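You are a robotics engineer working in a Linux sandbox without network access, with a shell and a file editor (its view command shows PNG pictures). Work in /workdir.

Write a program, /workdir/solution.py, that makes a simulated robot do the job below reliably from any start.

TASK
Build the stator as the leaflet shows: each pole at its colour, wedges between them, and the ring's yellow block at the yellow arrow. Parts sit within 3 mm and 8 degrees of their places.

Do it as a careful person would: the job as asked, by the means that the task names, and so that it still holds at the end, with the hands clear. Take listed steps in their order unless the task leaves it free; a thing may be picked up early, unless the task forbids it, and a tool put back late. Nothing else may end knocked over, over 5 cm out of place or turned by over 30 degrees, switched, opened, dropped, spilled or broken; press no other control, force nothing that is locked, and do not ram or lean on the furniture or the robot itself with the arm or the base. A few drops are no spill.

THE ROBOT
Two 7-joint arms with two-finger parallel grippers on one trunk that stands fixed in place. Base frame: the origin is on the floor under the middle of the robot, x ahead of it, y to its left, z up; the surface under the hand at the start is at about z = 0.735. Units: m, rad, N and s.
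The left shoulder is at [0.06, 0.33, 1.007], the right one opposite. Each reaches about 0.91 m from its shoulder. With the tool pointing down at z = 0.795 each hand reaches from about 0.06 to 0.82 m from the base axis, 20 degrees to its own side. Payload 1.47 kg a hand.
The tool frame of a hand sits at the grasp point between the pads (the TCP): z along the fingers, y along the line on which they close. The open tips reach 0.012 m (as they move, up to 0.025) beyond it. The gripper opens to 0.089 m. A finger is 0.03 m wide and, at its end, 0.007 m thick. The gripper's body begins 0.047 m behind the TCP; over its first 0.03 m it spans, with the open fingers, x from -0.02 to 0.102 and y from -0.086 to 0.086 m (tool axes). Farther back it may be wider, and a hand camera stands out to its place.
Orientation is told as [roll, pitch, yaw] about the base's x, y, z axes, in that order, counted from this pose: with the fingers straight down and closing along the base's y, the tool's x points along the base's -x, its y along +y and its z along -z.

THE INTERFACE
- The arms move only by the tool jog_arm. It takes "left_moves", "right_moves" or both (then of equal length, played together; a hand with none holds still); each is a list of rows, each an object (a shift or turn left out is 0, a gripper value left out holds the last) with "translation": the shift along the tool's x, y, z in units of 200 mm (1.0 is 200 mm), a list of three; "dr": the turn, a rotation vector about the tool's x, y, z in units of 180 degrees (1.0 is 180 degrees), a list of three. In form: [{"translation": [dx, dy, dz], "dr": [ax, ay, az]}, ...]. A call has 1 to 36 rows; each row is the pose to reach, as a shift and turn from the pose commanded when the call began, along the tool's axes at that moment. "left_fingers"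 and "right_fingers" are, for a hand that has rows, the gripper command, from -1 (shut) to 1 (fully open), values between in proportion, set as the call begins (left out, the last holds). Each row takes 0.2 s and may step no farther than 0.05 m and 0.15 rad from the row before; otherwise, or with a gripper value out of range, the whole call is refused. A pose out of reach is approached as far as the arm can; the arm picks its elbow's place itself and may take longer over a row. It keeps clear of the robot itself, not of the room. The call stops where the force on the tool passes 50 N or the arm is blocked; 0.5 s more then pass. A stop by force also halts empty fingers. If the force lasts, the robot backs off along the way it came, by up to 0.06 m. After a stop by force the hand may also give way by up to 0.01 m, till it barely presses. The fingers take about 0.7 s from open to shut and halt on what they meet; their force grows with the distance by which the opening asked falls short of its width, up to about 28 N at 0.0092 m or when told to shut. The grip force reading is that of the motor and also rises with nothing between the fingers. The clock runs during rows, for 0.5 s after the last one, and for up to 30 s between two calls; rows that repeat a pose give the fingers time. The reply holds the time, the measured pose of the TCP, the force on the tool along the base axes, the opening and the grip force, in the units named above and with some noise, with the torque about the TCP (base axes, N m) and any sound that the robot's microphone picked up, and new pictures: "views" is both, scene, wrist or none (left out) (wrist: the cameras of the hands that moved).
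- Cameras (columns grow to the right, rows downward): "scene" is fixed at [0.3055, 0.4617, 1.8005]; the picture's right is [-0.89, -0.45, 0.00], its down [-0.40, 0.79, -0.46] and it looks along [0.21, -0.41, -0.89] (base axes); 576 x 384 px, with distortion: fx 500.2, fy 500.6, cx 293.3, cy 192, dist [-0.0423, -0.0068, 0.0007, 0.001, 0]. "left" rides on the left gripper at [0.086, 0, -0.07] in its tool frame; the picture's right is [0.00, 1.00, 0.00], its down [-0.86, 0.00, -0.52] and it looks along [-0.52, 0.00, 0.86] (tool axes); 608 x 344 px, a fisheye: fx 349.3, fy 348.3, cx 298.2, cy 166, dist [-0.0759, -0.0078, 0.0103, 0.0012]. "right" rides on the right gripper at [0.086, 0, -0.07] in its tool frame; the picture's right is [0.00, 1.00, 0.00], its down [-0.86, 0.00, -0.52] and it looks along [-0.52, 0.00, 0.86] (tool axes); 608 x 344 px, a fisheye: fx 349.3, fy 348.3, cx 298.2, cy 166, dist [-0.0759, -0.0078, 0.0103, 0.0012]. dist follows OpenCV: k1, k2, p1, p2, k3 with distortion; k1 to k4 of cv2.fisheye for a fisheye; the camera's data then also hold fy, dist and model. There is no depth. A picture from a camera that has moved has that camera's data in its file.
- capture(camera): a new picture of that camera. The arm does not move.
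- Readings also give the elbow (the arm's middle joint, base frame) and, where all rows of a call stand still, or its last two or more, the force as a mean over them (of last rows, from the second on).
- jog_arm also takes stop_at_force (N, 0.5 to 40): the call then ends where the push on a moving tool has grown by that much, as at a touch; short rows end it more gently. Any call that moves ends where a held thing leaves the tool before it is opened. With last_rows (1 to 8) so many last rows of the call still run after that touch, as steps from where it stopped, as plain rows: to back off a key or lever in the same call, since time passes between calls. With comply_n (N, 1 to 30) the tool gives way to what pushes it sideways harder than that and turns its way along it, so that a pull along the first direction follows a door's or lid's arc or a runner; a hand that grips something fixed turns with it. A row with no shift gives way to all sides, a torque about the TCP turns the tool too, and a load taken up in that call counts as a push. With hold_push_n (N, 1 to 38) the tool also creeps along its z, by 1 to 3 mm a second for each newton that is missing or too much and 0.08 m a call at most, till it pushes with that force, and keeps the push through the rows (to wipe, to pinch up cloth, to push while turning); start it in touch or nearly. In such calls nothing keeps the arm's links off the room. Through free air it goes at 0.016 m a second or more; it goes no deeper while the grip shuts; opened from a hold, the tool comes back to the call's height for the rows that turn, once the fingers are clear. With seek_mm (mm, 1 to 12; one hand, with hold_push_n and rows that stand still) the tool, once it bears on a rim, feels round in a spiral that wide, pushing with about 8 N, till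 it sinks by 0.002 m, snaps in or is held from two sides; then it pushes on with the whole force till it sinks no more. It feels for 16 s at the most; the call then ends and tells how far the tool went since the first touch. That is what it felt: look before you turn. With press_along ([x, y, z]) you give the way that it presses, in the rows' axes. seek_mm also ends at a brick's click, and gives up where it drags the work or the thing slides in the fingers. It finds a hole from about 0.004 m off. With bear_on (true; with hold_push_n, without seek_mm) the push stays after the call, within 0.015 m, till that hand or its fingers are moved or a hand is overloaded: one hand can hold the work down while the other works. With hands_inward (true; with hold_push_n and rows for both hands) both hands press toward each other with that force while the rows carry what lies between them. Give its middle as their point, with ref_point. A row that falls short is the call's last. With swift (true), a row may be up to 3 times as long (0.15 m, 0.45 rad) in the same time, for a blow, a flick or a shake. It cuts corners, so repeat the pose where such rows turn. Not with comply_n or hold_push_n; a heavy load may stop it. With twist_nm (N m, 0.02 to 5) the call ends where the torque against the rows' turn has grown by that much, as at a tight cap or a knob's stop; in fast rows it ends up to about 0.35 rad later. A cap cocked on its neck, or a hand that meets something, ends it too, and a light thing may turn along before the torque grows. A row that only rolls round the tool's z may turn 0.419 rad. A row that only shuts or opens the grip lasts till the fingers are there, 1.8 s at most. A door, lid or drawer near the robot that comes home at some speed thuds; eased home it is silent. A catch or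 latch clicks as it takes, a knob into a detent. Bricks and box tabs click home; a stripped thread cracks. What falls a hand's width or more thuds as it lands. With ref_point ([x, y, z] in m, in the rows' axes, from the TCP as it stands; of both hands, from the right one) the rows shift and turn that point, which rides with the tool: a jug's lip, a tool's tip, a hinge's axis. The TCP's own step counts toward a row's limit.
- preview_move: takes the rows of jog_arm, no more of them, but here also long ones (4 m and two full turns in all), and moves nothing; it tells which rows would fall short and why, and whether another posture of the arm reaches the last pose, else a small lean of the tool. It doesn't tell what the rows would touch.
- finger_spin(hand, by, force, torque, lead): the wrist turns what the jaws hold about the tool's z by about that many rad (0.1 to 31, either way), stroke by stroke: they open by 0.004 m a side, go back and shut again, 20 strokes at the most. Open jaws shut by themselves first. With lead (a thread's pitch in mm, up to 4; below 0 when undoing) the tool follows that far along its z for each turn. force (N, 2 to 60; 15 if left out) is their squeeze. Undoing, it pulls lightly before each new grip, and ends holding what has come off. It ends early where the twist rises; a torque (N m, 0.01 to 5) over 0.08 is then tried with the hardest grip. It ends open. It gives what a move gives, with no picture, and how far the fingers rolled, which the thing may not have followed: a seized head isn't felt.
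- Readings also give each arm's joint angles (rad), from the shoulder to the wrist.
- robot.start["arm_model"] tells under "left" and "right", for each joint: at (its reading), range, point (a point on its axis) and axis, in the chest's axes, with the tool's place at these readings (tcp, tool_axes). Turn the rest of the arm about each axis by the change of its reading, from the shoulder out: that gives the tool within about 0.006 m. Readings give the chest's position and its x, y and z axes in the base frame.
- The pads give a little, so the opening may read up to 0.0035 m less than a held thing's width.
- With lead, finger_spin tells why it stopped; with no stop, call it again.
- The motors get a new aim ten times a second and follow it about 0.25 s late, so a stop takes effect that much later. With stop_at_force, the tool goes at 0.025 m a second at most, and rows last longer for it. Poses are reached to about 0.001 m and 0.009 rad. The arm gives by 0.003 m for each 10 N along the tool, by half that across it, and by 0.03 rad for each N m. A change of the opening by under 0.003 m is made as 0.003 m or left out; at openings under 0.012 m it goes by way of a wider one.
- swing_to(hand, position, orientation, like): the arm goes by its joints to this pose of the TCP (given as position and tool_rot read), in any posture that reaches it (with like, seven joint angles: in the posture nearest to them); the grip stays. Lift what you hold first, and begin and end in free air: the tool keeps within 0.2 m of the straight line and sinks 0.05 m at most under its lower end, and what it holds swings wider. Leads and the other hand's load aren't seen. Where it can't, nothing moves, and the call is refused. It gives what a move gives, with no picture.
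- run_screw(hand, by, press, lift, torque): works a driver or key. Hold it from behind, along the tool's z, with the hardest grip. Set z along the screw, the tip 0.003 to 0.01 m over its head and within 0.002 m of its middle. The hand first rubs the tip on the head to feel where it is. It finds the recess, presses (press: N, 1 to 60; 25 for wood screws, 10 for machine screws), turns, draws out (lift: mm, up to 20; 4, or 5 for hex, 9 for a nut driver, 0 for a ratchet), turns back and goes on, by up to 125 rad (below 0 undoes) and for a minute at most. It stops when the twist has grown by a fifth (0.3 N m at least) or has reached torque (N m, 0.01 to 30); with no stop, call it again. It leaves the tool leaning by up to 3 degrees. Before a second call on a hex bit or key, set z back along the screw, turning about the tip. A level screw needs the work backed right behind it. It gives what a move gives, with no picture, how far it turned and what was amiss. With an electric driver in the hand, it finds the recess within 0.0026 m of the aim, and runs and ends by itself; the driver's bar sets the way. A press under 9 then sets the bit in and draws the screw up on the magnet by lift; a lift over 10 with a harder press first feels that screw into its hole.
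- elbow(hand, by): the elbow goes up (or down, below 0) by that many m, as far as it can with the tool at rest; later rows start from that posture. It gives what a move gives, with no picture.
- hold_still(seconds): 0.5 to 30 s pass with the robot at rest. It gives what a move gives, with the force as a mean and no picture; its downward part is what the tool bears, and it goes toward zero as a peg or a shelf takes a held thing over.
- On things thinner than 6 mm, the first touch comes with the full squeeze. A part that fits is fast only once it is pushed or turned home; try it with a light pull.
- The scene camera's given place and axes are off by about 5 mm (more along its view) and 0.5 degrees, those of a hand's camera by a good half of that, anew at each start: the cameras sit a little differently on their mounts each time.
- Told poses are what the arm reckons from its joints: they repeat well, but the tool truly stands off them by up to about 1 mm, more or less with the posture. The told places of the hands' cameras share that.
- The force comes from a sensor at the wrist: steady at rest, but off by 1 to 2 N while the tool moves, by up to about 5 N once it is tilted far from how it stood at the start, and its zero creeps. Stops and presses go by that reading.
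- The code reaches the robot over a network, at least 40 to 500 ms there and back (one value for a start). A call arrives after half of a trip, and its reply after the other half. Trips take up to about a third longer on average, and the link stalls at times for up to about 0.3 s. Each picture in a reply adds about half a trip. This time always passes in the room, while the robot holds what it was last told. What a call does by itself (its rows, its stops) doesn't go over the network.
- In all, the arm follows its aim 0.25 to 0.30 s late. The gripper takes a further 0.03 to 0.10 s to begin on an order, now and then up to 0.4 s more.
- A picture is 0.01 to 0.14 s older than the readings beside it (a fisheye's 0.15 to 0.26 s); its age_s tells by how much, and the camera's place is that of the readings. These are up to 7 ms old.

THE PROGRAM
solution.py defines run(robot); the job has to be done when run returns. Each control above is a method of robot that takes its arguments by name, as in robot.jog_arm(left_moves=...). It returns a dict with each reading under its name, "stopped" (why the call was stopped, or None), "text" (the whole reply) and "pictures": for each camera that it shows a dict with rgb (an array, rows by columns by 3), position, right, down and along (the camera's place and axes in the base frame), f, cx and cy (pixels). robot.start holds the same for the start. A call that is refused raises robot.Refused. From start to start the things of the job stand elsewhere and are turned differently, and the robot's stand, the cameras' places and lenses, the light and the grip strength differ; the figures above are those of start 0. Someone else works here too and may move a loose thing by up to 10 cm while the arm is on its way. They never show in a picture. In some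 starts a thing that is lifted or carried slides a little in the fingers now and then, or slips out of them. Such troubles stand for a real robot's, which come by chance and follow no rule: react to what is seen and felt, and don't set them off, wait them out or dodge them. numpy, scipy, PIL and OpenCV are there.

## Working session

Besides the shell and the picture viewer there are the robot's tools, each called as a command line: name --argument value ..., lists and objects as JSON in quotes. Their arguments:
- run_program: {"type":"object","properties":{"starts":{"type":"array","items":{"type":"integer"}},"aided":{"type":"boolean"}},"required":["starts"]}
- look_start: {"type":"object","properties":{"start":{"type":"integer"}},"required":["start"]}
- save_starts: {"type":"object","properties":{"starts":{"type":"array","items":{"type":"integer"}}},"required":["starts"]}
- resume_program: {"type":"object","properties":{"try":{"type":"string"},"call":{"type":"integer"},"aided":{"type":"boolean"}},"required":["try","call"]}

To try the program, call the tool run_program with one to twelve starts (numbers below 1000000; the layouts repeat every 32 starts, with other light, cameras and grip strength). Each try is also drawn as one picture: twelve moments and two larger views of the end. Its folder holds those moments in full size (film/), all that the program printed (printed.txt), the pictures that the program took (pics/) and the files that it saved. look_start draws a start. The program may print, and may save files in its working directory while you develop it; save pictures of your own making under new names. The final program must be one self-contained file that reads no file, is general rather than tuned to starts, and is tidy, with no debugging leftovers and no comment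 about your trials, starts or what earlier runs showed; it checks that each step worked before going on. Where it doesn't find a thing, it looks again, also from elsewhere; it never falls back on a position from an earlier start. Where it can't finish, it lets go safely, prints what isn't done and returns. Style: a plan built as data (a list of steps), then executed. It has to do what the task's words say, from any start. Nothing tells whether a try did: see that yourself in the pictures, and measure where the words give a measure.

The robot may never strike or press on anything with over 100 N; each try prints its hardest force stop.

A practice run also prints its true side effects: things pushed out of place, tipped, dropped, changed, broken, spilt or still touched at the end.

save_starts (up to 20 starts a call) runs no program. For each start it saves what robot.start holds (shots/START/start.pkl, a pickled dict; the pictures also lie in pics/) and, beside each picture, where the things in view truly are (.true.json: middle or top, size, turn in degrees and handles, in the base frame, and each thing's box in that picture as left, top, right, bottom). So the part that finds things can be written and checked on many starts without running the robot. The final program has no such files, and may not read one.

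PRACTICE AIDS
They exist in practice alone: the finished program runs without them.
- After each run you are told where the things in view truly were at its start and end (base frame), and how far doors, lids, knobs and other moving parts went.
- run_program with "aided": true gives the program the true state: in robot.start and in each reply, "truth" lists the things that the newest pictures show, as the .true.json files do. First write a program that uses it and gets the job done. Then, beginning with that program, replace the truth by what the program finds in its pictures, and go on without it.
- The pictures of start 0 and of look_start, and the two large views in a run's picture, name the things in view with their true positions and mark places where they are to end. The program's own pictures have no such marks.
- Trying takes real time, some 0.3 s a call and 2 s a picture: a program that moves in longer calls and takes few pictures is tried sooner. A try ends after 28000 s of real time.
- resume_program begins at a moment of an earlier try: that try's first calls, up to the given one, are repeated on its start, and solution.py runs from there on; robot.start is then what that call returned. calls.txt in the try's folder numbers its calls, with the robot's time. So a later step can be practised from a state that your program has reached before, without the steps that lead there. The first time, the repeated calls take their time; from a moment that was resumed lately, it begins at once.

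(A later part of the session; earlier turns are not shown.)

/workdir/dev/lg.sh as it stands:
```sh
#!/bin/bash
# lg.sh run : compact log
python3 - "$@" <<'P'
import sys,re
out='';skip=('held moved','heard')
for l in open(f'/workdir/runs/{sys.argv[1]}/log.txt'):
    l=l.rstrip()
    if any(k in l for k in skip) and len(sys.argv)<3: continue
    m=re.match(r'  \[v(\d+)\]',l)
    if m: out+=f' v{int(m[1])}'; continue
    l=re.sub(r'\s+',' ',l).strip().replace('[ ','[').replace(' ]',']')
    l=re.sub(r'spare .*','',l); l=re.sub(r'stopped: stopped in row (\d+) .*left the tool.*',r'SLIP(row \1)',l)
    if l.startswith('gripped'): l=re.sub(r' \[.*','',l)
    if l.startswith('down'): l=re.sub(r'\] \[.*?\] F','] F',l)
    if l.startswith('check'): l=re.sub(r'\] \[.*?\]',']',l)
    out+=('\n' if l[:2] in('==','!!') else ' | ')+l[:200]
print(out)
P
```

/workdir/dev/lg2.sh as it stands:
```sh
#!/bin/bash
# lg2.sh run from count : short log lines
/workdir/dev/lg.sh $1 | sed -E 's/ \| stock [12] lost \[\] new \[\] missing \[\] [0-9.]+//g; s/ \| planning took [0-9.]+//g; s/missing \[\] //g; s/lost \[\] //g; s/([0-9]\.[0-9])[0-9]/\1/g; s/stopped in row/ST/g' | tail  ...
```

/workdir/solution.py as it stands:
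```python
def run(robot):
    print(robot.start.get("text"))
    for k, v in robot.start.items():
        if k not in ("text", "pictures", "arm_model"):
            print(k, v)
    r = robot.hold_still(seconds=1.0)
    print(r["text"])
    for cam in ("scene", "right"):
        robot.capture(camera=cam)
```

```bash
cd /workdir && cp /tmp/solution_022.py solution.py && ls runs/023_start293/pics && cat src/20_kit.py
```

```text
256_scene.json
256_scene.png
257_right.json
257_right.png
# ---------------------------------------------------------------- the kit (shapes in mm)

YOKE_FLOOR = 12.0 * MM
YOKE_RIM = 56.1 * MM
BOARD_HALF = np.array([165.0, 440.0]) * MM
LEAFLET_FOOT = 193 * MM
BLOCK_TOP = 64.8 * MM
PIN_TOP = 75.0 * MM
TAGS = {"red": (30, 210), "white": (90, 270), "blue": (150, 330)}  # degrees round the yoke; the arrow is at 180


def yoke_shape():
    top, corner = YOKE_RIM / MM, 58.0 * np.tan(np.pi / 12)
    slot = [(58.0, -corner), (58.0, -5.12), (65.22, -8.39), (65.22, 8.39), (58.0, 5.12), (58.0, corner)]
    slot.append(spun((58.0, corner, 0.0), 30)[:2])
    tag = [(67.39, -9.08), (74.52, -9.08), (74.52, 9.08), (67.39, 9.08), (67.39, -9.08)]
    arrow = [(-60.73, 0.0), (-74.59, 9.28), (-74.59, -9.28), (-60.73, 0.0)]
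    lines = [circle(76.6, top, 240), np.array([(x, y, top + 0.24) for x, y in arrow])]
    for angle in range(30, 360, 60):
        lines += [spun([(x, y, top) for x, y in slot], angle), spun([(x, y, top + 0.24) for x, y in tag], angle)]
    plate = Solid(box((-85.55, 85.55), 85.55, (0.0, 9.85)), "dark")
    return Shape([*tube(58.0, 76.6, (9.85, top), 12, "dark"), plate], lines, spacing=2 * MM, grain=4 * MM)


def fixture_shape():
    """In the yoke's frame: the bore's floor, the board with its handles and rails, and the leaflet behind it."""
    pieces = [circle(62.0, 0.0, 12).tolist() + circle(62.0, YOKE_FLOOR / MM, 12).tolist(),
              box((-165.0, 165.0), 440.0, (-12.0, 0.0)),
              *(np.add(box((-55.0, 55.0), 12.0, (0.0, 38.0)), (0.0, y, 0.0)) for y in (-420.0, 420.0)),
              *(np.add(box((22.0, 118.0), 4.0, (0.0, 10.0)), (0.0, y, 0.0)) for y in (-255.0, -175.0)),
              box((LEAFLET_FOOT / MM,), 600.0, (-12.0,)) + box((350.0,), 600.0, (-12.0, 240.0))]
    return Shape([Solid(corners, "dark") for corners in pieces], spacing=1.0, grain=1.0)


def pole_shape(colour):
    """A pole standing on z = 0, with its dovetail toward +x."""
    coil = [(x, side * y, z) for x in (-11.1, 7.05) for side in (-1, 1)
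            for y, z in ((10.0, 1.5), (14.0, 5.5), (14.0, 47.5), (10.0, 51.5))]
    pin = np.vstack([circle(radius, z, 10, (-4.87, 0.0)) for radius, z in ((1.9, 60.0), (1.9, 73.3), (1.0, 75.0))])
    return Shape([Solid(box((-16.82, -12.85), 15.95, (8.5, 44.0)), "steel"),
                  Solid(box((-12.85, -11.1), 15.36, (0.0, 52.8)), colour),
                  Solid(coil, "copper", outlined=False),
                  Solid(box((7.05, 8.75), 15.38, (0.0, 52.8)), colour),
                  Solid(mirrored([(8.75, 4.74), (15.97, 7.87)], (8.5, 44.0)), "steel"),
                  Solid(box((-11.65, 1.92), 8.8, (50.0, 64.8)), colour),
                  Solid(pin, "brass")])


def wedge_shape():
    """A wedge standing on z = 0, with its wide face toward +x; its two ends are alike."""
    body = mirrored([(-7.8, 5.6), (7.8, 13.93)], (5.2, 59.5))
    ends = mirrored([(-6.2, 4.75), (6.9, 11.96)], (0.0, 64.7))
    return Shape([Solid(body + ends, "green")])


def ring_shape():
    """The ring lying on z = 0, with its yellow block toward -x."""
    lines = [circle(radius, z, round(3 * radius)) for radius in (32.97, 54.86) for z in (0.0, 4.45)]
    lines += [spun(circle(radius, 4.8, 14, (44.0, 0.0)), angle)
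              for radius in (3.27, 5.64) for angle in range(30, 360, 60)]
    block = Solid(box((-52.66, -35.32), 13.69, (4.45, 19.25)), "yellow")
    return Shape([*tube(33.02, 54.86, (0.0, 4.45), 18, "dark"), block], lines, grain=4.5 * MM)


def finger_shape():
    """A finger with its pad on y = 0 and its tip at z = 0, in the tool's axes."""
    def slab(half, ys, end, radius):
        outline = [(half, -38.0), (half, end - radius), (half - 0.29 * radius, end - 0.29 * radius),
                   (half - radius, end)]
        return [(side * x, y, z) for x, z in outline for side in (-1, 1) for y in ys]

    return Shape([Solid(slab(14.57, (0.0, 2.05), -1.0, 2.2), "dark"),
                  Solid(slab(15.8, (2.05, 6.93), 0.0, 3.2), "dark"),
                  Solid(slab(12.6, (6.93,), 0.0, 0.0) + slab(8.0, (14.0,), -10.0, 0.0), "dark", outlined=False),
                  Solid(list(product((-19.5, 19.5), (0.0, 19.0), (-65.0, -38.0))), "dark", outlined=False),
                  Solid([(x, y, z) for x in (-9.0, 9.0) for y, z in ((19.0, -47.0), (19.0, -65.0), (35.0, -65.0))],
                        "dark", outlined=False)], grain=4 * MM)


YOKE = yoke_shape()
MARKS = Shape([Solid(spun(box((67.4, 74.5), 9.1, (56.0, 56.3)), angle), colour)
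               for colour, angles in [*TAGS.items(), ("yellow", (180,))] for angle in angles])
FIXTURES = fixture_shape()
FINGER = finger_shape()
FULL_OPENING = 0.0888
GRIPPER = Shape([Solid(box((-20.0, 102.0), 86.0, (-100.0, -47.0)), "dark"),
                 Solid(box((-50.0, 115.0), 60.0, (-300.0, -77.0)), "dark")], spacing=12 * MM, grain=20 * MM)


def tip_reach(opening):
    """How far the tips stand beyond the TCP; the fingers swing on links 55 mm long."""
    return np.sqrt(0.055 ** 2 - (opening / 2 - 0.0089) ** 2) - 0.030


def finger_poses(tool, opening):
    return [tool @ yawed(angle) @ frame((0.0, opening / 2, tip_reach(opening))) for angle in (0.0, np.pi)]


def finger_points(opening, points=FINGER.corners):
    """Points of a finger as they lie on both fingers, in the tool frame."""
    return np.vstack([place(pose, points) for pose in finger_poses(np.eye(4), opening)])


def hand_corners(opening):
    return np.vstack([GRIPPER.corners, finger_points(opening)])


RIGHTING = [(0, 0), (180, 0), (0, -30), (0, -15), (180, 50), (180, 60)]  # stances for cross_grips
ACROSS, LENGTHWISE = [list(product(headings, (-30, -15, 0, 15, 30, 50, 60))) for headings in ((0, 180), (90, 270))]


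@dataclass(eq=False)
class Grip:
    """A way to hold a part: the tool's pose in the part's frame and the width between the pads."""
    tool: np.ndarray
    width: float
    cost: float
    seating: bool  # whether it serves to put the part into the yoke


def tips_at(spot, heading, lean):
    """The tool's axes at the middle of the tips, which reach down to the spot; a lean raises the camera's side."""
    side = np.copysign(12.6 * MM, lean)
    corner = frame((-side / (1 + 5 * abs(lean)), 0.0, 3.2 * MM), (0.0, -lean, 0.0))
    return yawed(heading, spot) @ corner @ frame((side, 0.0, -3.2 * MM), (np.pi, 0.0, 0.0))


def top_grips(x, z, width, headings, cost=0.0, seating=True):
    """Grips on a standing part that reach down to (x, 0, z), in mm."""
    back = frame((0.0, 0.0, -tip_reach(width * MM)))
    return [Grip(tips_at((x * MM, 0.0, z * MM), heading, lean) @ back, width * MM, cost + lean ** 2, seating)
            for heading in np.radians(headings) for lean in np.radians([0, 10, 20, 30, 40])]


def grips_from(shape, pose, offers):
    """The sound grips among (tips, cost) offers for a part at this pose, each centred on what is between the pads.

    A part that widens just beyond both pads would be squeezed out, and one that widens much is in their way.
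    """
    points = place(pose, np.vstack([shape.edge, shape.skin]))
    passed = np.vstack([points - drop * UP for drop in ticks(0.0, 0.03, 0.01)])
    grips = []
    for tips, cost in offers:
        x, y, z = place(inv(tips), points).T
        held = y[(abs(x) < 13 * MM) & (z < -2 * MM)]
        if len(held) < 20 or not 10 * MM < np.ptp(held) < 80 * MM:
            continue
        x, y, z = place(inv(tips), passed).T
        near = y[(abs(x) < 17 * MM) & (z < 0.7 * MM)]
        widening = held.min() - near.min(), near.max() - held.max()
        tool = inv(pose) @ tips @ frame((0.0, (near.min() + near.max()) / 2, -tip_reach(np.ptp(held))))
        if (min(widening) < 0.6 * MM and max(widening) < 5 * MM
                and GRIPPER.distance(place(inv(tool), shape.corners)).min() > 3 * MM):
            grips.append(Grip(tool, np.ptp(near), cost, False))
    return grips


def cross_grips(shape, pose, along, level, stances, cost):
    """Grips on a part that lies or leans at this pose, that share along its length, with the tips down at the level.

    Each stance is a heading, counted from the way to the part's top, and a lean, in degrees.
    """
    spot = (*place(pose, shape.middle * (1, 1, 2 * along))[:2], level)
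    ahead = np.arctan2(pose[1, 2], pose[0, 2])
    return grips_from(shape, pose, [(tips_at(spot, ahead + heading, lean), cost + lean ** 2)
                                    for heading, lean in np.radians(stances)])


def righting_grips(shape, rests, along):
    """Grips with which a lying part can be stood up, or be brought to where it can."""
    return [grip for rest in rests for grip in cross_grips(shape, rest, along, 1.5 * MM, RIGHTING, 1.0)]


def rescue_grips(shape, pose, floor):
    """More grips for a fallen part, the later ones less sure, in case its surroundings leave little room."""
    grips, points = [], place(pose, shape.skin)
    for cost, along in enumerate((0.5, 0.35, 0.7, 0.2, 0.94, 0.05)):
        axis = place(pose, shape.middle * (1, 1, 2 * along))
        top = points[abs(shape.skin[:, 2] - 2 * along * shape.middle[2]) < 5 * MM, 2].max()
        for more, level in enumerate((axis[2] - 15 * MM, axis[2] - 3 * MM, top - 5.5 * MM)):
            level = max(level, floor + 1.5 * MM)
            grips += cross_grips(shape, pose, along, level, ACROSS, 1.2 + 0.7 * cost + 2 * more)
            grips += cross_grips(shape, pose, along, level, LENGTHWISE, 3.0 + 2 * more) if along == 0.5 else []
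    return grips


def scattered_grips(shape, pose):
    """Grips from all sides on a part that is hemmed in; they should be deep, and hold it where it is widest."""
    chance, points, offers = np.random.default_rng(0), place(pose, shape.skin), []
    for spot in chance.choice(points, 30000):
        shift, lean = chance.normal(0.0, [(8 * MM, 8 * MM, 0.0), (0.17, 0.17, 0.0)])
        tips = frame(spot + shift, lean) @ tips_at((0.0, 0.0, 0.0), chance.uniform(0.0, 2 * np.pi), 0.0)
        x, y, z = place(inv(tips), points).T
        held = (abs(x) < 9 * MM) & (z < -2 * MM)
        if held.sum() > 5 and (missed := np.ptp(y) - np.ptp(y[held])) < np.ptp(y) / 2:
            offers.append((tips, missed / MM - 40 * MM / z[held].min()))
    return grips_from(shape, pose, offers)


def resting(shape, roll, tip):
    """The shape set down on z = 0, after a turn about its own axis and then about y (degrees)."""
    pose = frame(turn=(0.0, tip * DEGREE, 0.0)) @ yawed(roll * DEGREE)
    return raised(pose, -place(pose, shape.corners)[:, 2].min())


def seats_round(angles, radius):
    return [yawed(angle * DEGREE) @ frame((radius * MM, 0.0, YOKE_FLOOR)) for angle in angles]


@dataclass(eq=False)
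class Kind:
    """A kind of part."""
    name: str
    shape: Shape
    colour: str
    grips: list
    rests: list  # its ways to rest on z = 0, the usual one first
    set_downs: list  # the ways in which it may be let go over z = 0
    seats: list  # in the yoke's frame
    way_in: list  # (outward, up) from the seat to where the fingers let go, in mm
    twins: tuple = (np.eye(4),)  # turns that leave it looking the same

    @cached_property
    def tinted(self):
        """The corners of the pieces that have the part's colour; the last piece is the topmost."""
        return np.array([solid.corners for solid in self.shape.solids if solid.stuff == self.colour])

    @property
    def telling(self):
        return self.tinted[-1].mean(0)

    @property
    def tumbles(self):
        """Attitudes that come near to any in which the part may be propped up, but for its yaw."""
        tips = range(10, 180 // len(self.twins) + 1, 20)
        return [resting(self.shape, roll, tip) for tip in tips for roll in ticks(0, 360, 30 / np.sin(tip * DEGREE))[1:]]

    @property
    def release(self):
        return max(0.0, self.way_in[-1][1] * MM)


def pole_kind(colour):
    """A pole's flange dips in clear of the wall, and is then laid against it to guide the dovetail in."""
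    shape = pole_shape(colour)
    lying = [resting(shape, roll, 90) for roll in (0, 44, 88.5, 180, 271.5, 316)]
    grips = top_grips(-4.87, 54.5, 18.0, (0, 180)) + top_grips(-4.87, 54.5, 14.0, (90, 270), cost=0.2)
    rests = [np.eye(4), *lying]
    return Kind(f"{colour} pole", shape, colour, grips + righting_grips(shape, lying, 0.44), rests, rests,
                seats_round(TAGS[colour], 48.87), [(-1.0, 47.0), (-1.0, 41.0), (0.7, 39.0), (0.7, 30.0), (0.0, -2.0)])


def wedge_kind():
    """A wedge is let go before the inner finger meets the poles, and slides home by itself or is pushed.

    On its wide face it can be gripped by its ends only; let go on an edge, it tips over onto a side.
    """
    shape = wedge_shape()
    on_wide_face, *lying = [resting(shape, roll, 90) for roll in (0, 118.1, 180, 241.9)]
    on_edge = [raised(resting(shape, roll, 90), 7 * MM) for roll in (-82, 82)]
    grips = top_grips(0.0, 51.0, 15.6, (90, 270)) + top_grips(0.0, 55.0, 15.6, (90, 270), cost=3.0)
    return Kind("wedge", shape, "green", grips + righting_grips(shape, lying, 0.59),
                [np.eye(4), on_wide_face, *lying], [np.eye(4), *lying, *on_edge],
                seats_round(range(0, 360, 60), 49.3), [(0.0, 68.0), (0.0, 16.0)],
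                (np.eye(4), frame((0.0, 0.0, 64.7 * MM), (np.pi, 0.0, 0.0))))


def ring_kind():
    """The ring waits on rails. It is held by its block: for seating by the long sides, to leave the pins free."""
    grips = top_grips(-44.0, 6.5, 17.6, (90, 270)) + top_grips(-44.0, 8.0, 27.4, (0, 180), cost=1.0, seating=False)
    return Kind("ring", ring_shape(), "yellow", grips, [raised(np.eye(4), 10 * MM), np.eye(4)], [np.eye(4)],
                [raised(np.eye(4), YOKE_FLOOR + BLOCK_TOP)], [(0.0, 14.0), (0.0, -2.0)])


RED, WHITE, BLUE = [pole_kind(colour) for colour in TAGS]
WEDGE, RING = wedge_kind(), ring_kind()
KINDS = [RED, WHITE, BLUE, WEDGE, RING]


@dataclass(eq=False)
class Part:
    kind: Kind
    pose: np.ndarray
    seat: int | None = None

    @property
    def middle(self):
        return place(self.pose, self.kind.shape.middle)

    @property
    def upright(self):
        return tilt_of(self.pose) < 0.2

    @property
    def body(self):
        return self.kind.shape, self.pose

    @property
    def corners(self):
        return place(self.pose, self.kind.shape.corners)


def count(parts, kind):
    return sum(part.kind is kind for part in parts)
```

View /workdir/runs/023_start293/pics/257_right.png

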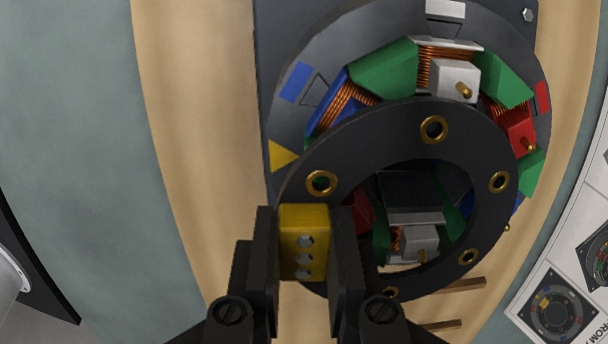

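View /workdir/runs/023_start293/pics/256_scene.png

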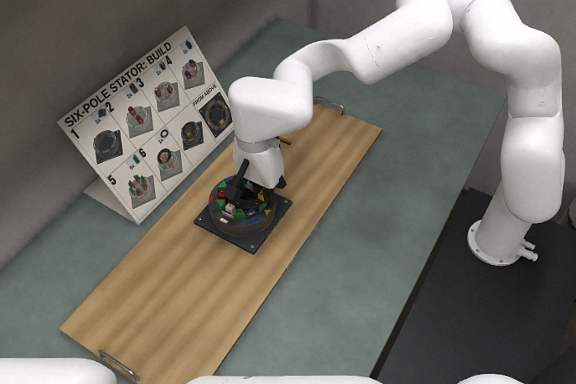

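```bash
cd /workdir && cat > dev/slides.py <<'EOF'
import glob, re, numpy as np
for f in sorted(glob.glob('runs/0*/log.txt')):
    kind=None
    for line in open(f):
        if line.startswith('=='): kind=line[3:30]
        if 'held moved' in line:
            v=[float(x) for x in re.findall(r'-?\d+\.\d*', line)]
            if len(v)>=6 and (np.linalg.norm(v[:3])>2.5 or np.linalg.norm(v[3:6])>60): print(f[5:-8], kind, line.strip())
EOF
python dev/slides.py | grep -v "^02[01]\|^01[45]" | tail -60; echo; grep -c "slipped" runs/01[0-3]*/printed.txt runs/022*/printed.txt | grep -v ":0"; grep -h "slipped\|didn't get" runs/00*/printed.txt runs/01[0-3]*/printed.txt runs/022*/printed.txt | sort | uniq -c
```

```text
010_start0 red pole left 1 0.1 lean 0. held moved [ 1.5 -0.1  2.8] [ -2.5 -33.2   1.7] yoke [0.2 0.1 0.2] [-0.1  0.4 -0. ] w 18.1
010_start0 red pole left 0 0.3 lean 10 held moved [-0.9 -0.   3.6] [ 2.1 -6.6  0. ] yoke [-0.1  0.3 -0.2] [ 1.5 -0.8  0.1] w 18.1
011_start1 white pole left 0 0.7 lean  held moved [-1.1 -0.1  5.1] [-3.7 -3.9 -2.1] yoke [-0.4  1.9  0.4] [ 1.5 -2.2  3.4] w 14.0
011_start1 wedge right 0 1.1 lean 30.0 held moved [-2.3  0.   3.1] [  -1.  -177.3    0.8] yoke [ 0.2  0.2 -0.1] [ 0.9 -1.7  0.3] w 15.5
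011_start1 wedge right 0 1.1 lean 30.0 held moved [ 0.6 -0.1 -0.7] [  4.1 204.    5.1] yoke [-0.2  0.4 -0.4] [ 1.8 -1.1  0.8] w 15.5
012_start16 white pole left 0 1.3 lean  held moved [-4.9 -0.1  4.6] [ 1.9 -7.3  0.7] w 18.0
012_start16 blue pole right 1 0.8 lean  held moved [-1.9  0.2  2.5] [-0.2 11.  -1.2] w 18.0
012_start16 wedge right 0 5.2 lean 40.0 held moved [-2.   0.1  2.5] [ 1.9 11.3 -2.3] w 16.0
012_start16 wedge right 4 0.3 lean 20.2 held moved [-1.5  0.   2.1] [-6.9 12.8  1.7] w 15.5
012_start16 wedge left None 10.0 lean 6 held moved [ 3.1 -0.4 -2.5] [ 7.7 42.1 19.3] w 22.7
012_start16 wedge right None 17.0 lean  held moved [2.7 2.6 0.1] [408.   -5.5   3.5] w 16.5
012_start16 wedge right None 9.0 lean 3 held moved [-0.1 -5.   1.2] [-352.7  -13.6  236.3] w 16.5
012_start5 red pole right 0 0.7 lean 3 held moved [-3.9 -0.1  4.3] [ 2.2 11.9  2.2] w 18.0
012_start6 blue pole left None 9.2 lea held moved [-0.2 -0.   3.3] [-2.4 31.  -5.1] w 31.4
012_start7 red pole left None 19.2 lea held moved [-3.6 -0.9 -0.5] [ 54.6 -50.2  38.4] w 32.4
012_start7 blue pole left 0 0.2 lean 0 held moved [-0.  -0.   4.1] [-0.8 31.7  0.5] w 18.0
012_start7 blue pole left None 8.8 lea held moved [-0.8 -0.2  3.8] [-7.4 20.4 14.5] w 32.9
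012_start7 wedge left 3 0.2 lean 0.06  held moved [ 1.9 -0.1 -2.7] [-1.2  1.2  1. ] w 15.6
012_start7 wedge left None 9.1 lean 37 held moved [-0.9  0.1 -1.7] [  7.1 -74.2  -7.7] w 27.6
013_start102 wedge right 0 3.9 lean 39.9 held moved [-2.4 -0.1  2.4] [ 1.6 20.5 -3.5] w 16.1
013_start107 wedge left 0 0.5 lean 20.36 held moved [-1.5 -0.   3.4] [ 2.3 17.8 -0.9] w 15.7
013_start107 wedge left 2 0.6 lean 30.02 held moved [-2.  -0.1  2.5] [-3.4  9.3 -1.8] w 15.7
013_start108 white pole left 1 0.3 lean  held moved [-0.6 -0.   2.6] [ 0.6 -3.3 -2.8] w 18.1
013_start108 white pole left 0 0.3 lean  held moved [0.5 0.  2.8] [-4.8 23.2 -0.7] w 18.1
013_start114 wedge right 0 5.4 lean 39.9 held moved [-2.6 -0.   2.5] [ 2.7 10.  -2.3] w 15.6
013_start119 red pole right 0 1.1 lean 4 held moved [-2.1 -0.1  2.3] [4.6 2.9 0.3] w 18.0
013_start119 blue pole right 1 0.3 lean  held moved [-1.6  0.   4.7] [  4.5 -12.9   1.4] w 18.0
013_start119 wedge right 1 0.6 lean 29.9 held moved [-4.2  0.1  8.3] [ -1.4 -39.9   2.6] w 15.6
013_start126 wedge right None 9.4 lean 3 held moved [0.9 4.6 1.1] [ 346.8   -7.  -229.7] w 16.4
013_start126 wedge left 1 0.7 lean 30.07 held moved [-1.  -0.2  4.5] [ -4.6 -15.4   0. ] w 15.6
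013_start127 white pole left 1 0.3 lean  held moved [-0.8 -0.   3.5] [ 1.6 -8.5 -1.9] w 18.2
013_start127 wedge right 4 0.1 lean 9.44 held moved [0.1 0.  3.5] [  5.5 -36.7   2.3] w 15.8
022_start290 white pole left 0 0.3 lean  held moved [0.4 0.  3.2] [-5.3 10.8 -0.3] w 18.0
022_start290 wedge right 3 0.6 lean 30.0 held moved [-2.1  0.2  1.8] [ 2.9 13.   0.6] w 16.0
022_start294 red pole right 0 0.5 lean 1 held moved [-2.4 -0.2  1.9] [ 1.7  8.3 -1.3] w 17.9
022_start294 red pole left 1 1.6 lean 40 held moved [-5.4 -0.2  5.5] [ 1.  -4.6 -0.4] w 14.0
022_start300 red pole left 1 0.3 lean 0. held moved [1.1 0.1 3.4] [  0.3 -28.2  -2.4] w 17.9
022_start300 white pole left 0 0.3 lean  held moved [ 0.4 -0.   3.7] [-0.1 19.4  0.4] w 17.9
022_start300 blue pole left 0 0.1 lean 1 held moved [-0.7 -0.   3.2] [ 0.9 20.2  1.2] w 17.9
022_start304 wedge left 1 0.9 lean 30.04 held moved [-4.2 -0.1  6.6] [-4.4 14.   0.8] w 16.0
022_start304 wedge right 0 5.1 lean 40.0 held moved [-2.3  0.   2.2] [ 1.3 15.4 -2.6] w 16.0
022_start311 blue pole left 1 0.7 lean 2 held moved [-2.3  0.1  2.1] [-2.8 15.8  1.6] w 18.0
022_start317 wedge left 1 0.8 lean 30.08 held moved [-2.4  0.1  2. ] [-0.1 15.3  2. ] w 16.0

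runs/010_start0/printed.txt:1
runs/011_start1/printed.txt:2
runs/011_start3/printed.txt:1
runs/012_start16/printed.txt:8
runs/012_start23/printed.txt:1
runs/012_start4/printed.txt:3
runs/012_start5/printed.txt:4
runs/012_start6/printed.txt:5
runs/012_start7/printed.txt:12
runs/012_start8/printed.txt:1
runs/012_start9/printed.txt:1
runs/013_start114/printed.txt:1
runs/013_start115/printed.txt:1
runs/013_start126/printed.txt:2
runs/022_start290/printed.txt:2
runs/022_start293/printed.txt:1
runs/022_start306/printed.txt:2
      1     raise Setback(f"the {self.side} hand didn't get there ({self.reply['stopped'] or 'out of reach'})")
      1 <run_path>.Setback: the left hand didn't get there (stopped in row 5 (left hand): the held thing left the tool; the commanded pose is now the measured one)
      5 seat blue pole 1: the blue pole slipped out of the fingers
      4 seat blue pole 2: the blue pole slipped out of the fingers
      5 seat red pole 1: the red pole slipped out of the fingers
      8 seat red pole 2: the red pole slipped out of the fingers
      1 seat ring 1: the right hand didn't get there (out of reach)
      4 seat ring 1: the ring slipped out of the fingers
      3 seat wedge 1: the wedge slipped out of the fingers
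      5 seat wedge 2: the wedge slipped out of the fingers
      2 seat wedge 3: the wedge slipped out of the fingers
      1 seat wedge 4: the left hand didn't get there (out of reach)
      1 seat wedge 5: the right hand didn't get there (out of reach)
      3 seat wedge 5: the wedge slipped out of the fingers
      4 seat wedge 6: the wedge slipped out of the fingers
      2 seat white pole 1: the white pole slipped out of the fingers
      3 seat white pole 2: the white pole slipped out of the fingers
```

```bash
cd /workdir && for r in 290 306; do echo == $r; dev/lg2.sh 022_start$r 1 400 330 | grep -B1 -A2 '!!'; done
```

```text
== 290
== wedge right 5 0.1 lean 0.1 [551.7 -261.5 779.7] tilt 0.1 gripcost 0.0 gap 6.0 -> [626.7 -92.2 775.2] 0 | gripped 15.6 15.6 | SLIP(row 3)
!! seat wedge 2: the wedge slipped out of the fingers [602.8 -209.5 920.4] 269.0 v35 v36 | stock 2 new [('wedge', [571, -248, 779], 0)] 0.9 v37 | sight 0.6
== wedge right 5 0.1 lean 0.1 [551.8 -323.4 779.9] tilt 0.1 gripcost 0.0 gap 6.0 -> [626.7 -92.2 775.2] 0 | gripped 16.0 15.6 v38 | in hand 0.7 | down [0.2 0.3 16.] F [0.4 0.9 -0.2] False  v39 | check [0.3 0.2 -0.1] 0.6 v40 | sight 0.6
== wedge right 1 0.6 lean 30.0 [486.5 -199.6 778.9] tilt 0.1 gripcost 0.2 gap 6.0 -> [626.6 -6.8 775.2] 0 | gripped 15.6 15.6 v41 | in hand 0.7 | down [0.4 -0.4 15.3] F [-1.6 -0.6 -0.3] False  v42 | check [0.2 -0. 1.2] 0.6 v43 | sight 0.6
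--
== ring right 0 0.1 lean 0.0 [672.1 -265.3 765.9] tilt 0.0 gripcost 0.0 gap 6.0 -> [602. -49.5 824.] 0 | gripped 18.0 17.6 | SLIP(row 5)
!! seat ring 1: the ring slipped out of the fingers [538.5 -172.7 875.9] 425.9 v53 v54 | stock 2 new [('ring', [612, -223, 762], 6)] 0.7 v55 | sight 0.8
== ring right 0 0.1 lean 6.3 [612.1 -222.6 762.2] tilt 6.3 gripcost 0.0 gap 6.0 -> [602. -49.5 824.] 0 | gripped 18.0 17.6 v56 | in hand 0.7 | down [0.6 -0. 0.3] F [-0.6 -0.4 3.4] False  v57 | check [0.4 0. 0.6] 0.7
== 306
== wedge right 0 5.2 lean 39.8 [651.6 -199.9 779.8] tilt 0.1 gripcost 0.4 gap 6.0 -> [751.4 -50.2 775.3] 0 | gripped 15.6 15.6 | SLIP(row 5)
!! seat wedge 6: the wedge slipped out of the fingers [744. -140.6 922.3] 386.0 v46 v47 | stock 2 new [('wedge', [703, -180, 778], 0)] 0.7 v48 | sight 0.6
== wedge right 0 5.2 lean 40.0 [703.3 -179.5 778.5] tilt 0.1 gripcost 0.4 gap 6.0 -> [751.4 -50.2 775.3] 0 | gripped 16.0 15.6 v49 | in hand 0.6 | down [0.1 0.1 15.6] F [0.5 0.3 1.] False  v50 | check [0.1 0.3 1.1] 0.5 v51 | sight 0.8
== ring right 0 0.4 lean 9.8 [772.1 -265.1 766.3] tilt 0.2 gripcost 0.0 gap 6.0 -> [702.2 -50.2 824.1] 0 | gripped 17.9 17.6 | SLIP(row 3)
!! seat ring 1: the ring slipped out of the fingers [728.2 -263.2 877.5] 429.8 v52 v53 | stock 2 new [('ring', [770, -265, 767], 0)] 1.2 v54 | sight 0.8
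== ring right 0 0.4 lean 0.1 [770.4 -265.3 766.2] tilt 0.1 gripcost 0.0 gap 6.0 -> [702.2 -50.2 824.1] 0 | gripped 17.9 17.6 v55 | in hand 0.7 | down [0.1 -0.2 0.5] F [0.3 0.1 0.9] True  v56 | check [-0. 0.3 0.7] 0.7
```

```bash
cd /workdir && cat src/30_view.py src/40_find.py
```

```text
# ---------------------------------------------------------------- seeing

CLASSES = ["red", "copper", "blue", "green", "yellow", "white", "grey", "shade", "wood", "backdrop", "unknown"]
GREY, BACKDROP, UNKNOWN = map(CLASSES.index, ("grey", "backdrop", "unknown"))
LOOKS = {  # how well each class of pixel, in the order above, suits a stuff
    "red": [1.0, 0.3, -1.0, -1.0, -1.0, -1.0, -0.5, -0.5, -1.0, -0.7, 0.0],
    "blue": [-1.0, -0.3, 1.0, -1.0, -1.0, -1.0, 0.0, -0.2, -1.0, -0.4, 0.0],
    "white": [-1.0, -0.3, -1.0, -1.0, -1.0, 1.0, 0.45, 0.45, -0.4, -0.1, 0.0],
    "green": [-1.0, -1.0, -1.0, 1.0, -1.0, -1.0, -0.7, -0.5, -1.0, -0.7, 0.0],
    "yellow": [-1.0, 0.0, -1.0, -1.0, 1.0, 0.0, -0.5, -0.3, -0.5, -0.5, 0.0],
    "copper": [0.3, 1.0, -0.3, -1.0, 0.0, -0.5, -0.3, 0.0, -1.0, -0.5, 0.0],
    "steel": [-0.5, -0.5, -0.5, -1.0, -1.0, 0.2, 0.7, 0.5, -0.7, 0.0, 0.0],
    "brass": [0.0, 0.3, 0.0, 0.0, 0.3, 0.0, 0.0, 0.0, 0.0, 0.0, 0.0],
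    "dark": [-1.0, -0.3, -0.5, -1.0, -0.3, -0.5, 0.7, 0.0, -1.0, 0.5, 0.0],
}
SUITS = np.array([[0.0] * len(CLASSES), *LOOKS.values()], np.float32)


def classify(rgb):
    """Each pixel's index in CLASSES; the wooden board serves to balance colour and brightness."""
    red, green, blue = np.moveaxis(np.log(rgb + 6.0), 2, 0)
    channels = np.array([red - green, blue - green, green])
    wood = np.array([0.19, -0.33, 4.9])
    board = np.all(abs(channels - wood[:, None, None]) < np.array([0.12, 0.16, 0.7])[:, None, None], axis=0)
    level = np.median(channels[:, board], axis=1) if board.mean() > 0.03 else wood
    warm, cool, light = channels + (wood * (1, 1, 0) - level)[:, None, None]
    woody = (cool < -0.16) & (warm > 0.06)
    greenish = (warm < -0.04) & ((cool < -0.28) | (warm + cool < -0.38))
    tests = [(warm > 0.42) & (cool > -0.5), warm > 0.38, cool > 0.2, greenish,
             (warm > 0.12) & (cool < -0.6), ~woody & (light > 0.0) & (warm > -0.06), ~woody, light < -0.35]
    return np.select(tests, range(len(tests)), CLASSES.index("wood")).astype(np.uint8)


def sample(image, pixels, method=cv2.INTER_LINEAR):
    """The image at a two-dimensional array of pixel places."""
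    return cv2.remap(image, pixels.astype(np.float32), None, method)


class View:
    """A fisheye picture, its camera's pose, and the (shape, pose) pairs that block its sight."""

    def __init__(self, picture, pose, blockers):
        self.pose, self.blockers = pose, blockers
        self.focus = np.array([picture["f"], picture["fy"]])
        self.centre = np.array([picture["cx"], picture["cy"]])
        self.lens = np.r_[np.asarray(picture["dist"])[::-1], 1.0]
        self.rgb = cv2.GaussianBlur(np.asarray(picture["rgb"], np.float32), (0, 0), 0.5)
        self.classes = classify(self.rgb)
        for shape, where in blockers:
            self.classes[self.paint(shape, where) > 0] = UNKNOWN

    @property
    def eye(self):
        return self.pose[:3, 3]

    def project(self, points, pose=None):
        pose = self.pose if pose is None else pose
        local = (points - pose[:3, 3]) @ pose[:3, :3]
        angle = np.arctan2(norm(local[..., :2], axis=-1), local[..., 2])[..., None]
        return unit(local[..., :2]) * angle * np.polyval(self.lens, angle ** 2) * self.focus + self.centre

    def rays(self, pixels):
        offset = (np.asarray(pixels, float) - self.centre) / self.focus
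        angle = bent = norm(offset, axis=-1, keepdims=True)
        for _ in range(5):
            angle = bent / np.polyval(self.lens, angle ** 2)
        return np.concatenate([unit(offset) * np.sin(angle), np.cos(angle)], axis=-1) @ self.pose[:3, :3].T

    def on_level(self, pixels, z):
        """Where the rays of the pixels meet the level z."""
        rays = self.rays(pixels)
        return self.eye + rays * (z - self.eye[2]) / np.minimum(rays[..., 2:], -1e-3)

    def open_to(self, points, blockers=()):
        """Which points lie in the picture and behind none of the (shape, pose) blockers."""
        pixels = self.project(points)
        free = np.all((pixels > 4) & (pixels < np.array(self.rgb.shape[1::-1]) - 5), axis=1)
        rays = unit(points - self.eye)
        for shape, pose in [*self.blockers, *blockers]:
            middle = place(pose, shape.middle) - self.eye
            near = np.flatnonzero(free & (norm(np.cross(rays, middle), axis=1) < shape.radius + 2 * MM))
            if len(near):
                back = inv(pose)
                free[near] = ~shape.hides(place(back, points[near]), place(back, self.eye), 0.5 * MM)
        return free

    def paint(self, shape, pose):
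        """A picture of the shape in which each pixel holds its stuff's row in SUITS."""
        image = np.zeros(self.rgb.shape[:2], np.uint8)
        eye = place(inv(pose), self.eye)
        pixels = np.round(16 * self.project(place(pose, shape.corners))).astype(np.int32)
        pieces = zip(shape.solids, np.split(pixels, np.cumsum([len(solid.corners) for solid in shape.solids])))
        for solid, corners in sorted(pieces, key=lambda piece: -norm(piece[0].middle - eye)):
            cv2.fillConvexPoly(image, cv2.convexHull(corners), 1 + list(LOOKS).index(solid.stuff), shift=4)
        return image

    def suits(self, shape, pose, blockers=()):
        """How well each pixel in which the shape would show suits it, from -1 to 1."""
        painted = self.paint(shape, pose)
        shown = (painted > 0) & (self.classes != UNKNOWN)
        rows, columns = np.nonzero(shown)
        distance = norm(place(pose, shape.middle) - self.eye)
        free = self.open_to(self.eye + distance * self.rays(np.c_[columns, rows]), blockers)
        return SUITS[painted[shown], self.classes[shown]][free]

    def match(self, shape, pose, reach, blockers=()):
        """Search across a shape's edges for edges in the picture, up to reach pixels away.

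        Gives the edge points for which one was found, its pixel and its normal, and how many were tried.
        """
        index = shape.edges_shown(place(inv(pose), self.eye))
        index = index[self.open_to(place(pose, shape.edge[index]), blockers)]
        pixels = self.project(place(pose, shape.edge[index]))
        along = self.project(place(pose, shape.edge[index] + shape.edge_way[index] * MM)) - pixels
        kept = index * 0.618 % 1.0 < norm(along, axis=1) - 0.2  # foreshortened edges get fewer samples
        index, pixels, along = index[kept], pixels[kept], unit(along[kept])
        across = along[:, ::-1] * (1, -1)
        if not len(index):
            return shape.edge[index], pixels, across, 0
        steps = np.arange(-reach - 1.0, reach + 1.1, 0.5)
        lines = pixels[:, None] + steps[:, None] * across[:, None]
        profile = sum(sample(self.rgb, lines + k * along[:, None], cv2.INTER_CUBIC) for k in (-1.2, 0, 1.2)) / 3
        slope = norm(profile[:, 2:] - profile[:, :-2], axis=2)
        before, here, after = slope[:, :-2], slope[:, 1:-1], slope[:, 2:]
        contrast = here / (profile[:, 2:-2].mean(2) + 40.0)
        peaks = (here > before) & (here >= after) & (contrast > 0.045)
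        merit = peaks * np.sqrt(contrast) * np.exp(-(steps[2:-2] / reach) ** 2)
        best = np.arange(len(index)), merit.argmax(1)
        bend = np.minimum(before[best] - 2 * here[best] + after[best], -1e-6)
        offset = steps[2:-2][best[1]] + 0.25 * (before[best] - after[best]) / bend
        found = peaks[best]
        return shape.edge[index[found]], (pixels + offset[:, None] * across)[found], across[found], len(index)

    def misfit(self, matches, pose, camera=None):
        points, pixels, across, _ = matches
        return np.sum((self.project(place(pose, points), camera) - pixels) * across, axis=1)


def support(views, shape, pose, blockers=()):
    """The share of a shape's visible edges that the views bear out."""
    matches = [view.match(shape, pose, 1.5, blockers) for view in views]
    misfits = np.concatenate([view.misfit(found, pose) for view, found in zip(views, matches)])
    return np.sum(np.exp(-(misfits / 0.8) ** 2)) / max(sum(found[3] for found in matches), 30 * len(views))


def fit(views, shape, pose, sigma, blockers=(), pivot=None, reaches=(5.0, 3.0, 2.0, 1.5)):
    """Refine a pose by the edges in the views; sigma is how far it may shift and turn in the frame pivot."""
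    pivot = frame(pose[:3, 3]) if pivot is None else pivot
    local = inv(pivot) @ pose
    x = np.zeros(6)

    def moved(change):
        return pivot @ frame(change[:3], change[3:]) @ local

    def misfits(change):
        return np.concatenate([view.misfit(found, moved(change)) for view, found in zip(views, matches)])

    for reach in reaches:
        matches = [view.match(shape, moved(x), reach, blockers) for view in views]
        if sum(len(found[0]) for found in matches) < 12:
            break
        x = least_squares(misfits, x, sigma, 0.6 * reach)
    return moved(x)
# ---------------------------------------------------------------- finding

STANDING = np.array([4 * MM, 4 * MM, 0.7 * MM, 0.005, 0.005, 0.2])  # how freely a pose may shift and turn in a fit
LEVEL = np.array([4 * MM, 4 * MM, 4 * MM, 0.005, 0.005, 0.2])
FREE = np.array([4 * MM, 4 * MM, 4 * MM, 0.15, 0.15, 0.15])
YOKE_PLAY = np.array([1.5 * MM, 1.5 * MM, 1.5 * MM, 0.004, 0.004, 0.01])
SURE, LIKELY = 0.58, 0.45  # the merits from which a part counts as seen: at once, or with more to go by
WIDE = (8.0, 5.0, 3.0, 2.0, 1.5)  # search reaches in pixels, for a fit from a rough guess


def blobs(mask, least):
    """The pixels (column, row) of each connected patch of the mask, the largest first."""
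    total, labels, stats, _ = cv2.connectedComponentsWithStats(mask.astype(np.uint8))
    order = sorted(range(1, total), key=lambda label: -stats[label, cv2.CC_STAT_AREA])
    return [np.argwhere(labels == label)[:, ::-1] for label in order if stats[label, cv2.CC_STAT_AREA] >= least]


def find_yoke(view, blockers=()):
    """The yoke's pose, guessed from pairs of its coloured marks and borne out by its edges, or None."""
    seen = [(mark.middle, view.on_level(blob.mean(0), BOARD_Z + YOKE_RIM)) for mark in MARKS.solids
            if mark.stuff != "white" for blob in blobs(view.classes == CLASSES.index(mark.stuff), 8)[:25]]
    guesses = []
    for (mark, spot), (other_mark, other_spot) in combinations(seen, 2):
        drawn, found = other_mark - mark, other_spot - spot
        if norm(drawn) > 0.06 and abs(norm(found) / norm(drawn) - 1) < 0.08:
            pose = yawed(np.arctan2(found[1], found[0]) - np.arctan2(drawn[1], drawn[0]))
            pose[:3, 3] = (spot + other_spot) / 2 - place(pose, (mark + other_mark) / 2)
            guesses.append((sum(norm(place(pose, mark) - spot) < 8 * MM for mark, spot in seen), pose))
    for votes, pose in sorted(guesses, key=lambda guess: -guess[0])[:4]:
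        pose = fit([view], YOKE, pose, FREE * (2, 2, 2, 0.05, 0.05, 1), blockers, reaches=WIDE)
        if votes >= 3 and support([view], YOKE, pose, blockers) > 0.4:
            return pose
    return None


def calibrate(views, yokes, camera):
    """The camera's true pose in the tool frame and the yoke's pose, from views of the yoke and the fingers.

    camera is the pose that the views were made with, yokes are the poses at which they show the yoke.
    """
    tools = [view.pose @ inv(camera) for view in views]
    yoke_edges = [view.match(YOKE, yoke, 1.5) for view, yoke in zip(views, yokes)]
    finger_edges = []
    start = yawed(yaw_of(yokes[0]), (*yokes[0][:2, 3], BOARD_Z))
    sigma = np.r_[[6 * MM] * 3, [0.01] * 3, 0.02, 0.02, 1 * MM, 0.002, 0.002, 0.05,
                  np.tile([0.4 * MM] * 3 + [0.0015] * 3, len(views))]

    def poses(changes):
        mount, yoke, *arm_errors = [frame(change[:3], change[3:]) for change in changes.reshape(-1, 6)]
        return camera @ mount, start @ yoke, arm_errors

    def residuals(changes):
        mounted, yoke, arm_errors = poses(changes)
        return np.concatenate([*(view.misfit(edges, yoke, tool @ error @ mounted)
                                 for view, edges, tool, error in zip(views, yoke_edges, tools, arm_errors)),
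                               *(views[0].misfit(edges, pose, tools[0] @ mounted) for pose, edges in finger_edges)])

    x = np.zeros(len(sigma))
    for scale in (20.0, 5.0, 1.0):
        x = least_squares(residuals, x, sigma, scale)
    bare = copy(views[0])
    for reach in (4.0, 2.5, 1.5):
        bare.pose, bare.blockers = tools[0] @ poses(x)[0], []
        finger_edges = [(pose, bare.match(shape, pose, reach)) for shape, pose in views[0].blockers]
        x = least_squares(residuals, x, sigma, 0.6 * reach)
    return poses(x)[:2]


def credence(kind, pose, blockers, play=2 * MM):
    """From 1 for a pose that is clear of the bench and the blockers, but for the play, to 0 for one deep in them."""
    corners = place(pose, np.vstack(kind.tinted))
    gaps = [corners[:, 2] - BENCH_Z, *(shape.distance(place(inv(where), corners)) for shape, where in blockers)]
    return np.clip(1.0 + (np.min(gaps) + play) / (10 * MM), 0.0, 1.0)


def best_fit(views, kind, poses, blockers, handicaps=0.0):
    """The merit, from edges and colours, and the pose of the fit that explains the views best."""
    suits = [np.concatenate([view.suits(kind.shape, pose, blockers) for view in views]) for pose in poses]
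    covered = np.array([max(0.0, suit.sum()) for suit in suits])
    merits = np.array([support(views, kind.shape, pose, blockers) * credence(kind, pose, blockers) for pose in poses])
    merits *= np.minimum(1.0, 2 * covered / [max(len(suit), 100) for suit in suits])
    best = np.argmax(merits * covered / (covered.max() + 1.0) - handicaps)
    return merits[best], poses[best]


def jolted(shape, pose):
    """The pose, and the pose turned a little to and fro about each of the shape's axes."""
    arms = norm(np.cross((shape.corners - shape.middle)[:, None], np.eye(3)), axis=2).max(0)
    turns = np.diag(6 * MM / arms)
    return [pose @ frame(shape.middle, turn) @ frame(-shape.middle) for turn in (np.zeros(3), *turns, *-turns)]


def refine(views, kind, guesses, blockers, retries=2):
    """The merit and pose of a loose part, fitted from rough guesses. One view can't tell its height or tilt."""
    fits, handicaps = [], []
    for pose in guesses:
        pivot = frame(place(pose, kind.shape.middle))
        for sigma in (LEVEL, FREE) if len(views) > 1 else (STANDING,):
            pose = fit(views, kind.shape, pose, sigma, blockers, pivot, WIDE if sigma is FREE else WIDE[1:])
            fits.append(pose)
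            handicaps.append(0.04 * (sigma is FREE))
    merit, pose = best_fit(views, kind, fits, blockers, np.array(handicaps)) if fits else (0.0, None)
    if retries and len(views) > 1 and 0.2 < merit < SURE + 0.05:
        other = refine(views, kind, jolted(kind.shape, pose), blockers, retries - 1)
        return other if other[0] > merit + 0.04 else (merit, pose)
    return merit, pose


def well_seen(views, part, blockers):
    """Whether the views would show most of the part, from steeply enough above."""
    points = place(part.pose, part.kind.shape.skin[::15])
    return all(unit(view.eye - part.middle)[2] > 0.7 and view.open_to(points, blockers).mean() > 0.65 for view in views)


class Search:
    """A search for missing parts: in one view for those that stand on the board, in a pair of views for all."""

    def __init__(self, views, yoke, parts):
        self.views, self.view, self.yoke, self.parts = views, views[0], yoke, parts
        self.classes = [np.where((view.classes == GREY) & (view.paint(YOKE, yoke) > 0), BACKDROP, view.classes)
                        for view in views]
        self.grain = (self.view.eye[2] - BOARD_Z) / self.view.focus[0]  # a pixel's width on the board
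        for shape, pose in [(MARKS, yoke), *(part.body for part in parts)]:
            self.explain(shape, pose)

    def explain(self, shape, pose):
        """Strike out the colours that this thing accounts for."""
        for view, classes in zip(self.views, self.classes):
            painted = view.paint(shape, pose)
            for row in np.unique(painted[painted > 0]):
                near = cv2.dilate(np.uint8(painted == row), np.ones((7, 7), np.uint8)) > 0
                classes[near & (classes < GREY) & (SUITS[row][classes] > 0.0)] = UNKNOWN

    def blockers(self):
        return [(YOKE, self.yoke), *(part.body for part in self.parts)]

    def wanted(self, kind):
        return count(self.parts, kind) < len(kind.seats)

    def patches(self, kind, stuffs):
        """The unexplained patches of these stuffs on and near the board, while the kind is short of a part."""
        mask = np.isin(self.classes[0], [CLASSES.index(stuff) for stuff in stuffs if stuff in kind.shape.stuffs])
        for patch in blobs(mask, 40 * (MM / self.grain) ** 2):
            spot = self.view.on_level(patch.mean(0), BOARD_Z + 0.03)
            x, y, _ = place(inv(self.yoke), spot)
            if (self.wanted(kind) and x < LEAFLET_FOOT + 0.02 and np.all(np.abs((x, y)) < BOARD_HALF + 0.15)
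                    and unit(self.view.eye - spot)[2] > 0.68
                    and np.mean(self.classes[0][patch[:, 1], patch[:, 0]] != UNKNOWN) > 0.5):
                yield patch

    def leads(self):
        """Spots at which the colours hint at a missing part."""
        return [self.view.on_level(patch.mean(0), BOARD_Z + 0.03)
                for kind in KINDS for patch in list(self.patches(kind, (kind.colour, "copper")))[:2]]

    def level_of(self, patch):
        """The level at which the patch lies, from where its colours show in the second view."""
        patch = patch[::1 + len(patch) // 200]
        levels = ticks(BENCH_Z, BOARD_Z + 0.13, 3 * MM)
        pixels = self.views[1].project(np.array([self.view.on_level(patch, level) for level in levels]))
        agreeing = np.mean(sample(self.classes[1], pixels, cv2.INTER_NEAREST) == self.classes[0][patch[:, 1], patch[:, 0]], 1)
        return levels[agreeing >= 0.9 * agreeing.max()].mean()

    def colour_matches(self, kind, poses):
        """Those of the poses whose colours suit well once they are slid a little over the level, the best first."""
        view, padded, matches = self.view, np.pad(self.classes[0], 80, constant_values=UNKNOWN), []
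        for pose in poses:
            painted = view.paint(kind.shape, pose)
            x, y, width, height = cv2.boundingRect(painted)
            painted = painted[y:y + height, x:x + width]
            anchor = place(pose, kind.telling)
            play = min(80, round(0.025 * view.focus[0] / norm(anchor - view.eye)))
            around = padded[80 + y - play:80 + y + height + play, 80 + x - play:80 + x + width + play]
            scores = sum(cv2.matchTemplate(SUITS[row][around], (painted == row).astype(np.float32), cv2.TM_CCORR)
                         for row in np.unique(painted[painted > 0]))
            if width and scores.max() > 0.25 * np.count_nonzero(painted):
                pixel = view.project(anchor) + cv2.minMaxLoc(scores)[3] - play
                matches.append((scores.max(), shifted(pose, view.on_level(pixel, anchor[2]) - anchor)))
        return [pose for _, pose in sorted(matches, key=lambda match: -match[0])]

    def standing_at(self, kind, patch):
        """Rough poses of a part that stands on the board with its top at the patch."""
        rest = raised(kind.rests[0], self.yoke[2, 3])
        top = self.view.on_level(patch[norm(patch - patch.mean(0), axis=1).argmin()], place(rest, kind.telling)[2])
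        poses = [yawed(yaw) @ rest for yaw in np.radians(range(0, 360, 15))]
        return self.colour_matches(kind, [shifted(pose, top - place(pose, kind.telling)) for pose in poses])[:8]

    def fallen_at(self, kind, patch, attitudes):
        """Rough poses of a part that shows the patch in one of the attitudes, at whatever height."""
        spot = self.view.on_level(patch.mean(0), self.level_of(patch))
        if DEBUG: print("   patch", len(patch), (spot * 1000).round())
        poses = []
        for attitude in attitudes:
            shown = place(attitude, kind.tinted).mean(axis=(0, 1))
            shown[2] += 0.6 * (place(attitude, kind.shape.corners)[:, 2].max() - shown[2])
            poses += [yawed(yaw, spot) @ shifted(attitude, -shown) for yaw in np.radians(range(0, 360, 20))]
        poses = self.colour_matches(kind, poses)[:30]
        scored = []
        for pose in poses:
            ray = unit(place(pose, kind.shape.middle) - self.view.eye)
            deeper = [shifted(pose, depth * ray) for depth in ticks(-0.03, 0.03, 5 * MM)]
            scores = [sum(SUITS[view.paint(kind.shape, pose), classes].sum()
                          for view, classes in zip(self.views, self.classes))
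                      * credence(kind, pose, self.blockers(), 3 * MM) for pose in deeper]
            scored.append((max(scores), deeper[np.argmax(scores)]))
        return [pose for _, pose in sorted(scored, key=lambda pair: -pair[0])[:12]]

    def seated_at(self, kind, patch):
        """The poses in the yoke at which a part would show the patch."""
        poses = [self.yoke @ seat for seat in kind.seats]
        return [pose for pose in poses if np.mean(self.view.paint(kind.shape, pose)[patch[:, 1], patch[:, 0]] > 0) > 0.7]

    def consider(self, kind, patch, guesses, enough):
        """Add the part that fits best to the known ones if its merit is enough."""
        blockers = self.blockers()
        merit, pose = refine(self.views, kind, guesses + self.seated_at(kind, patch), blockers)
        if DEBUG: print(kind.name, len(guesses), enough, round(merit, 2), pose is not None and ((Part(kind, pose).middle * 1000).round(), round(np.degrees(tilt_of(pose)))))
        if merit > enough and (len(self.views) > 1 or well_seen(self.views, Part(kind, pose), blockers[:1])):
            self.parts.append(Part(kind, pose))
            self.explain(kind.shape, pose)

    def run(self):
        for kind in KINDS:
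            for patch in self.patches(kind, [kind.colour]):
                self.consider(kind, patch, self.standing_at(kind, patch), SURE)
        if len(self.views) > 1:
            for kind in KINDS:
                for patch in islice(self.patches(kind, (kind.colour, "copper")), 3):
                    self.consider(kind, patch, self.fallen_at(kind, patch, kind.rests), SURE + 0.06)
            for kind in KINDS:
                for patch in islice(self.patches(kind, (kind.colour, "copper")), 2):
                    guesses = self.fallen_at(kind, patch, kind.rests)[:6] + self.fallen_at(kind, patch, kind.tumbles)
                    self.consider(kind, patch, guesses, LIKELY)


DEBUG = 0
```

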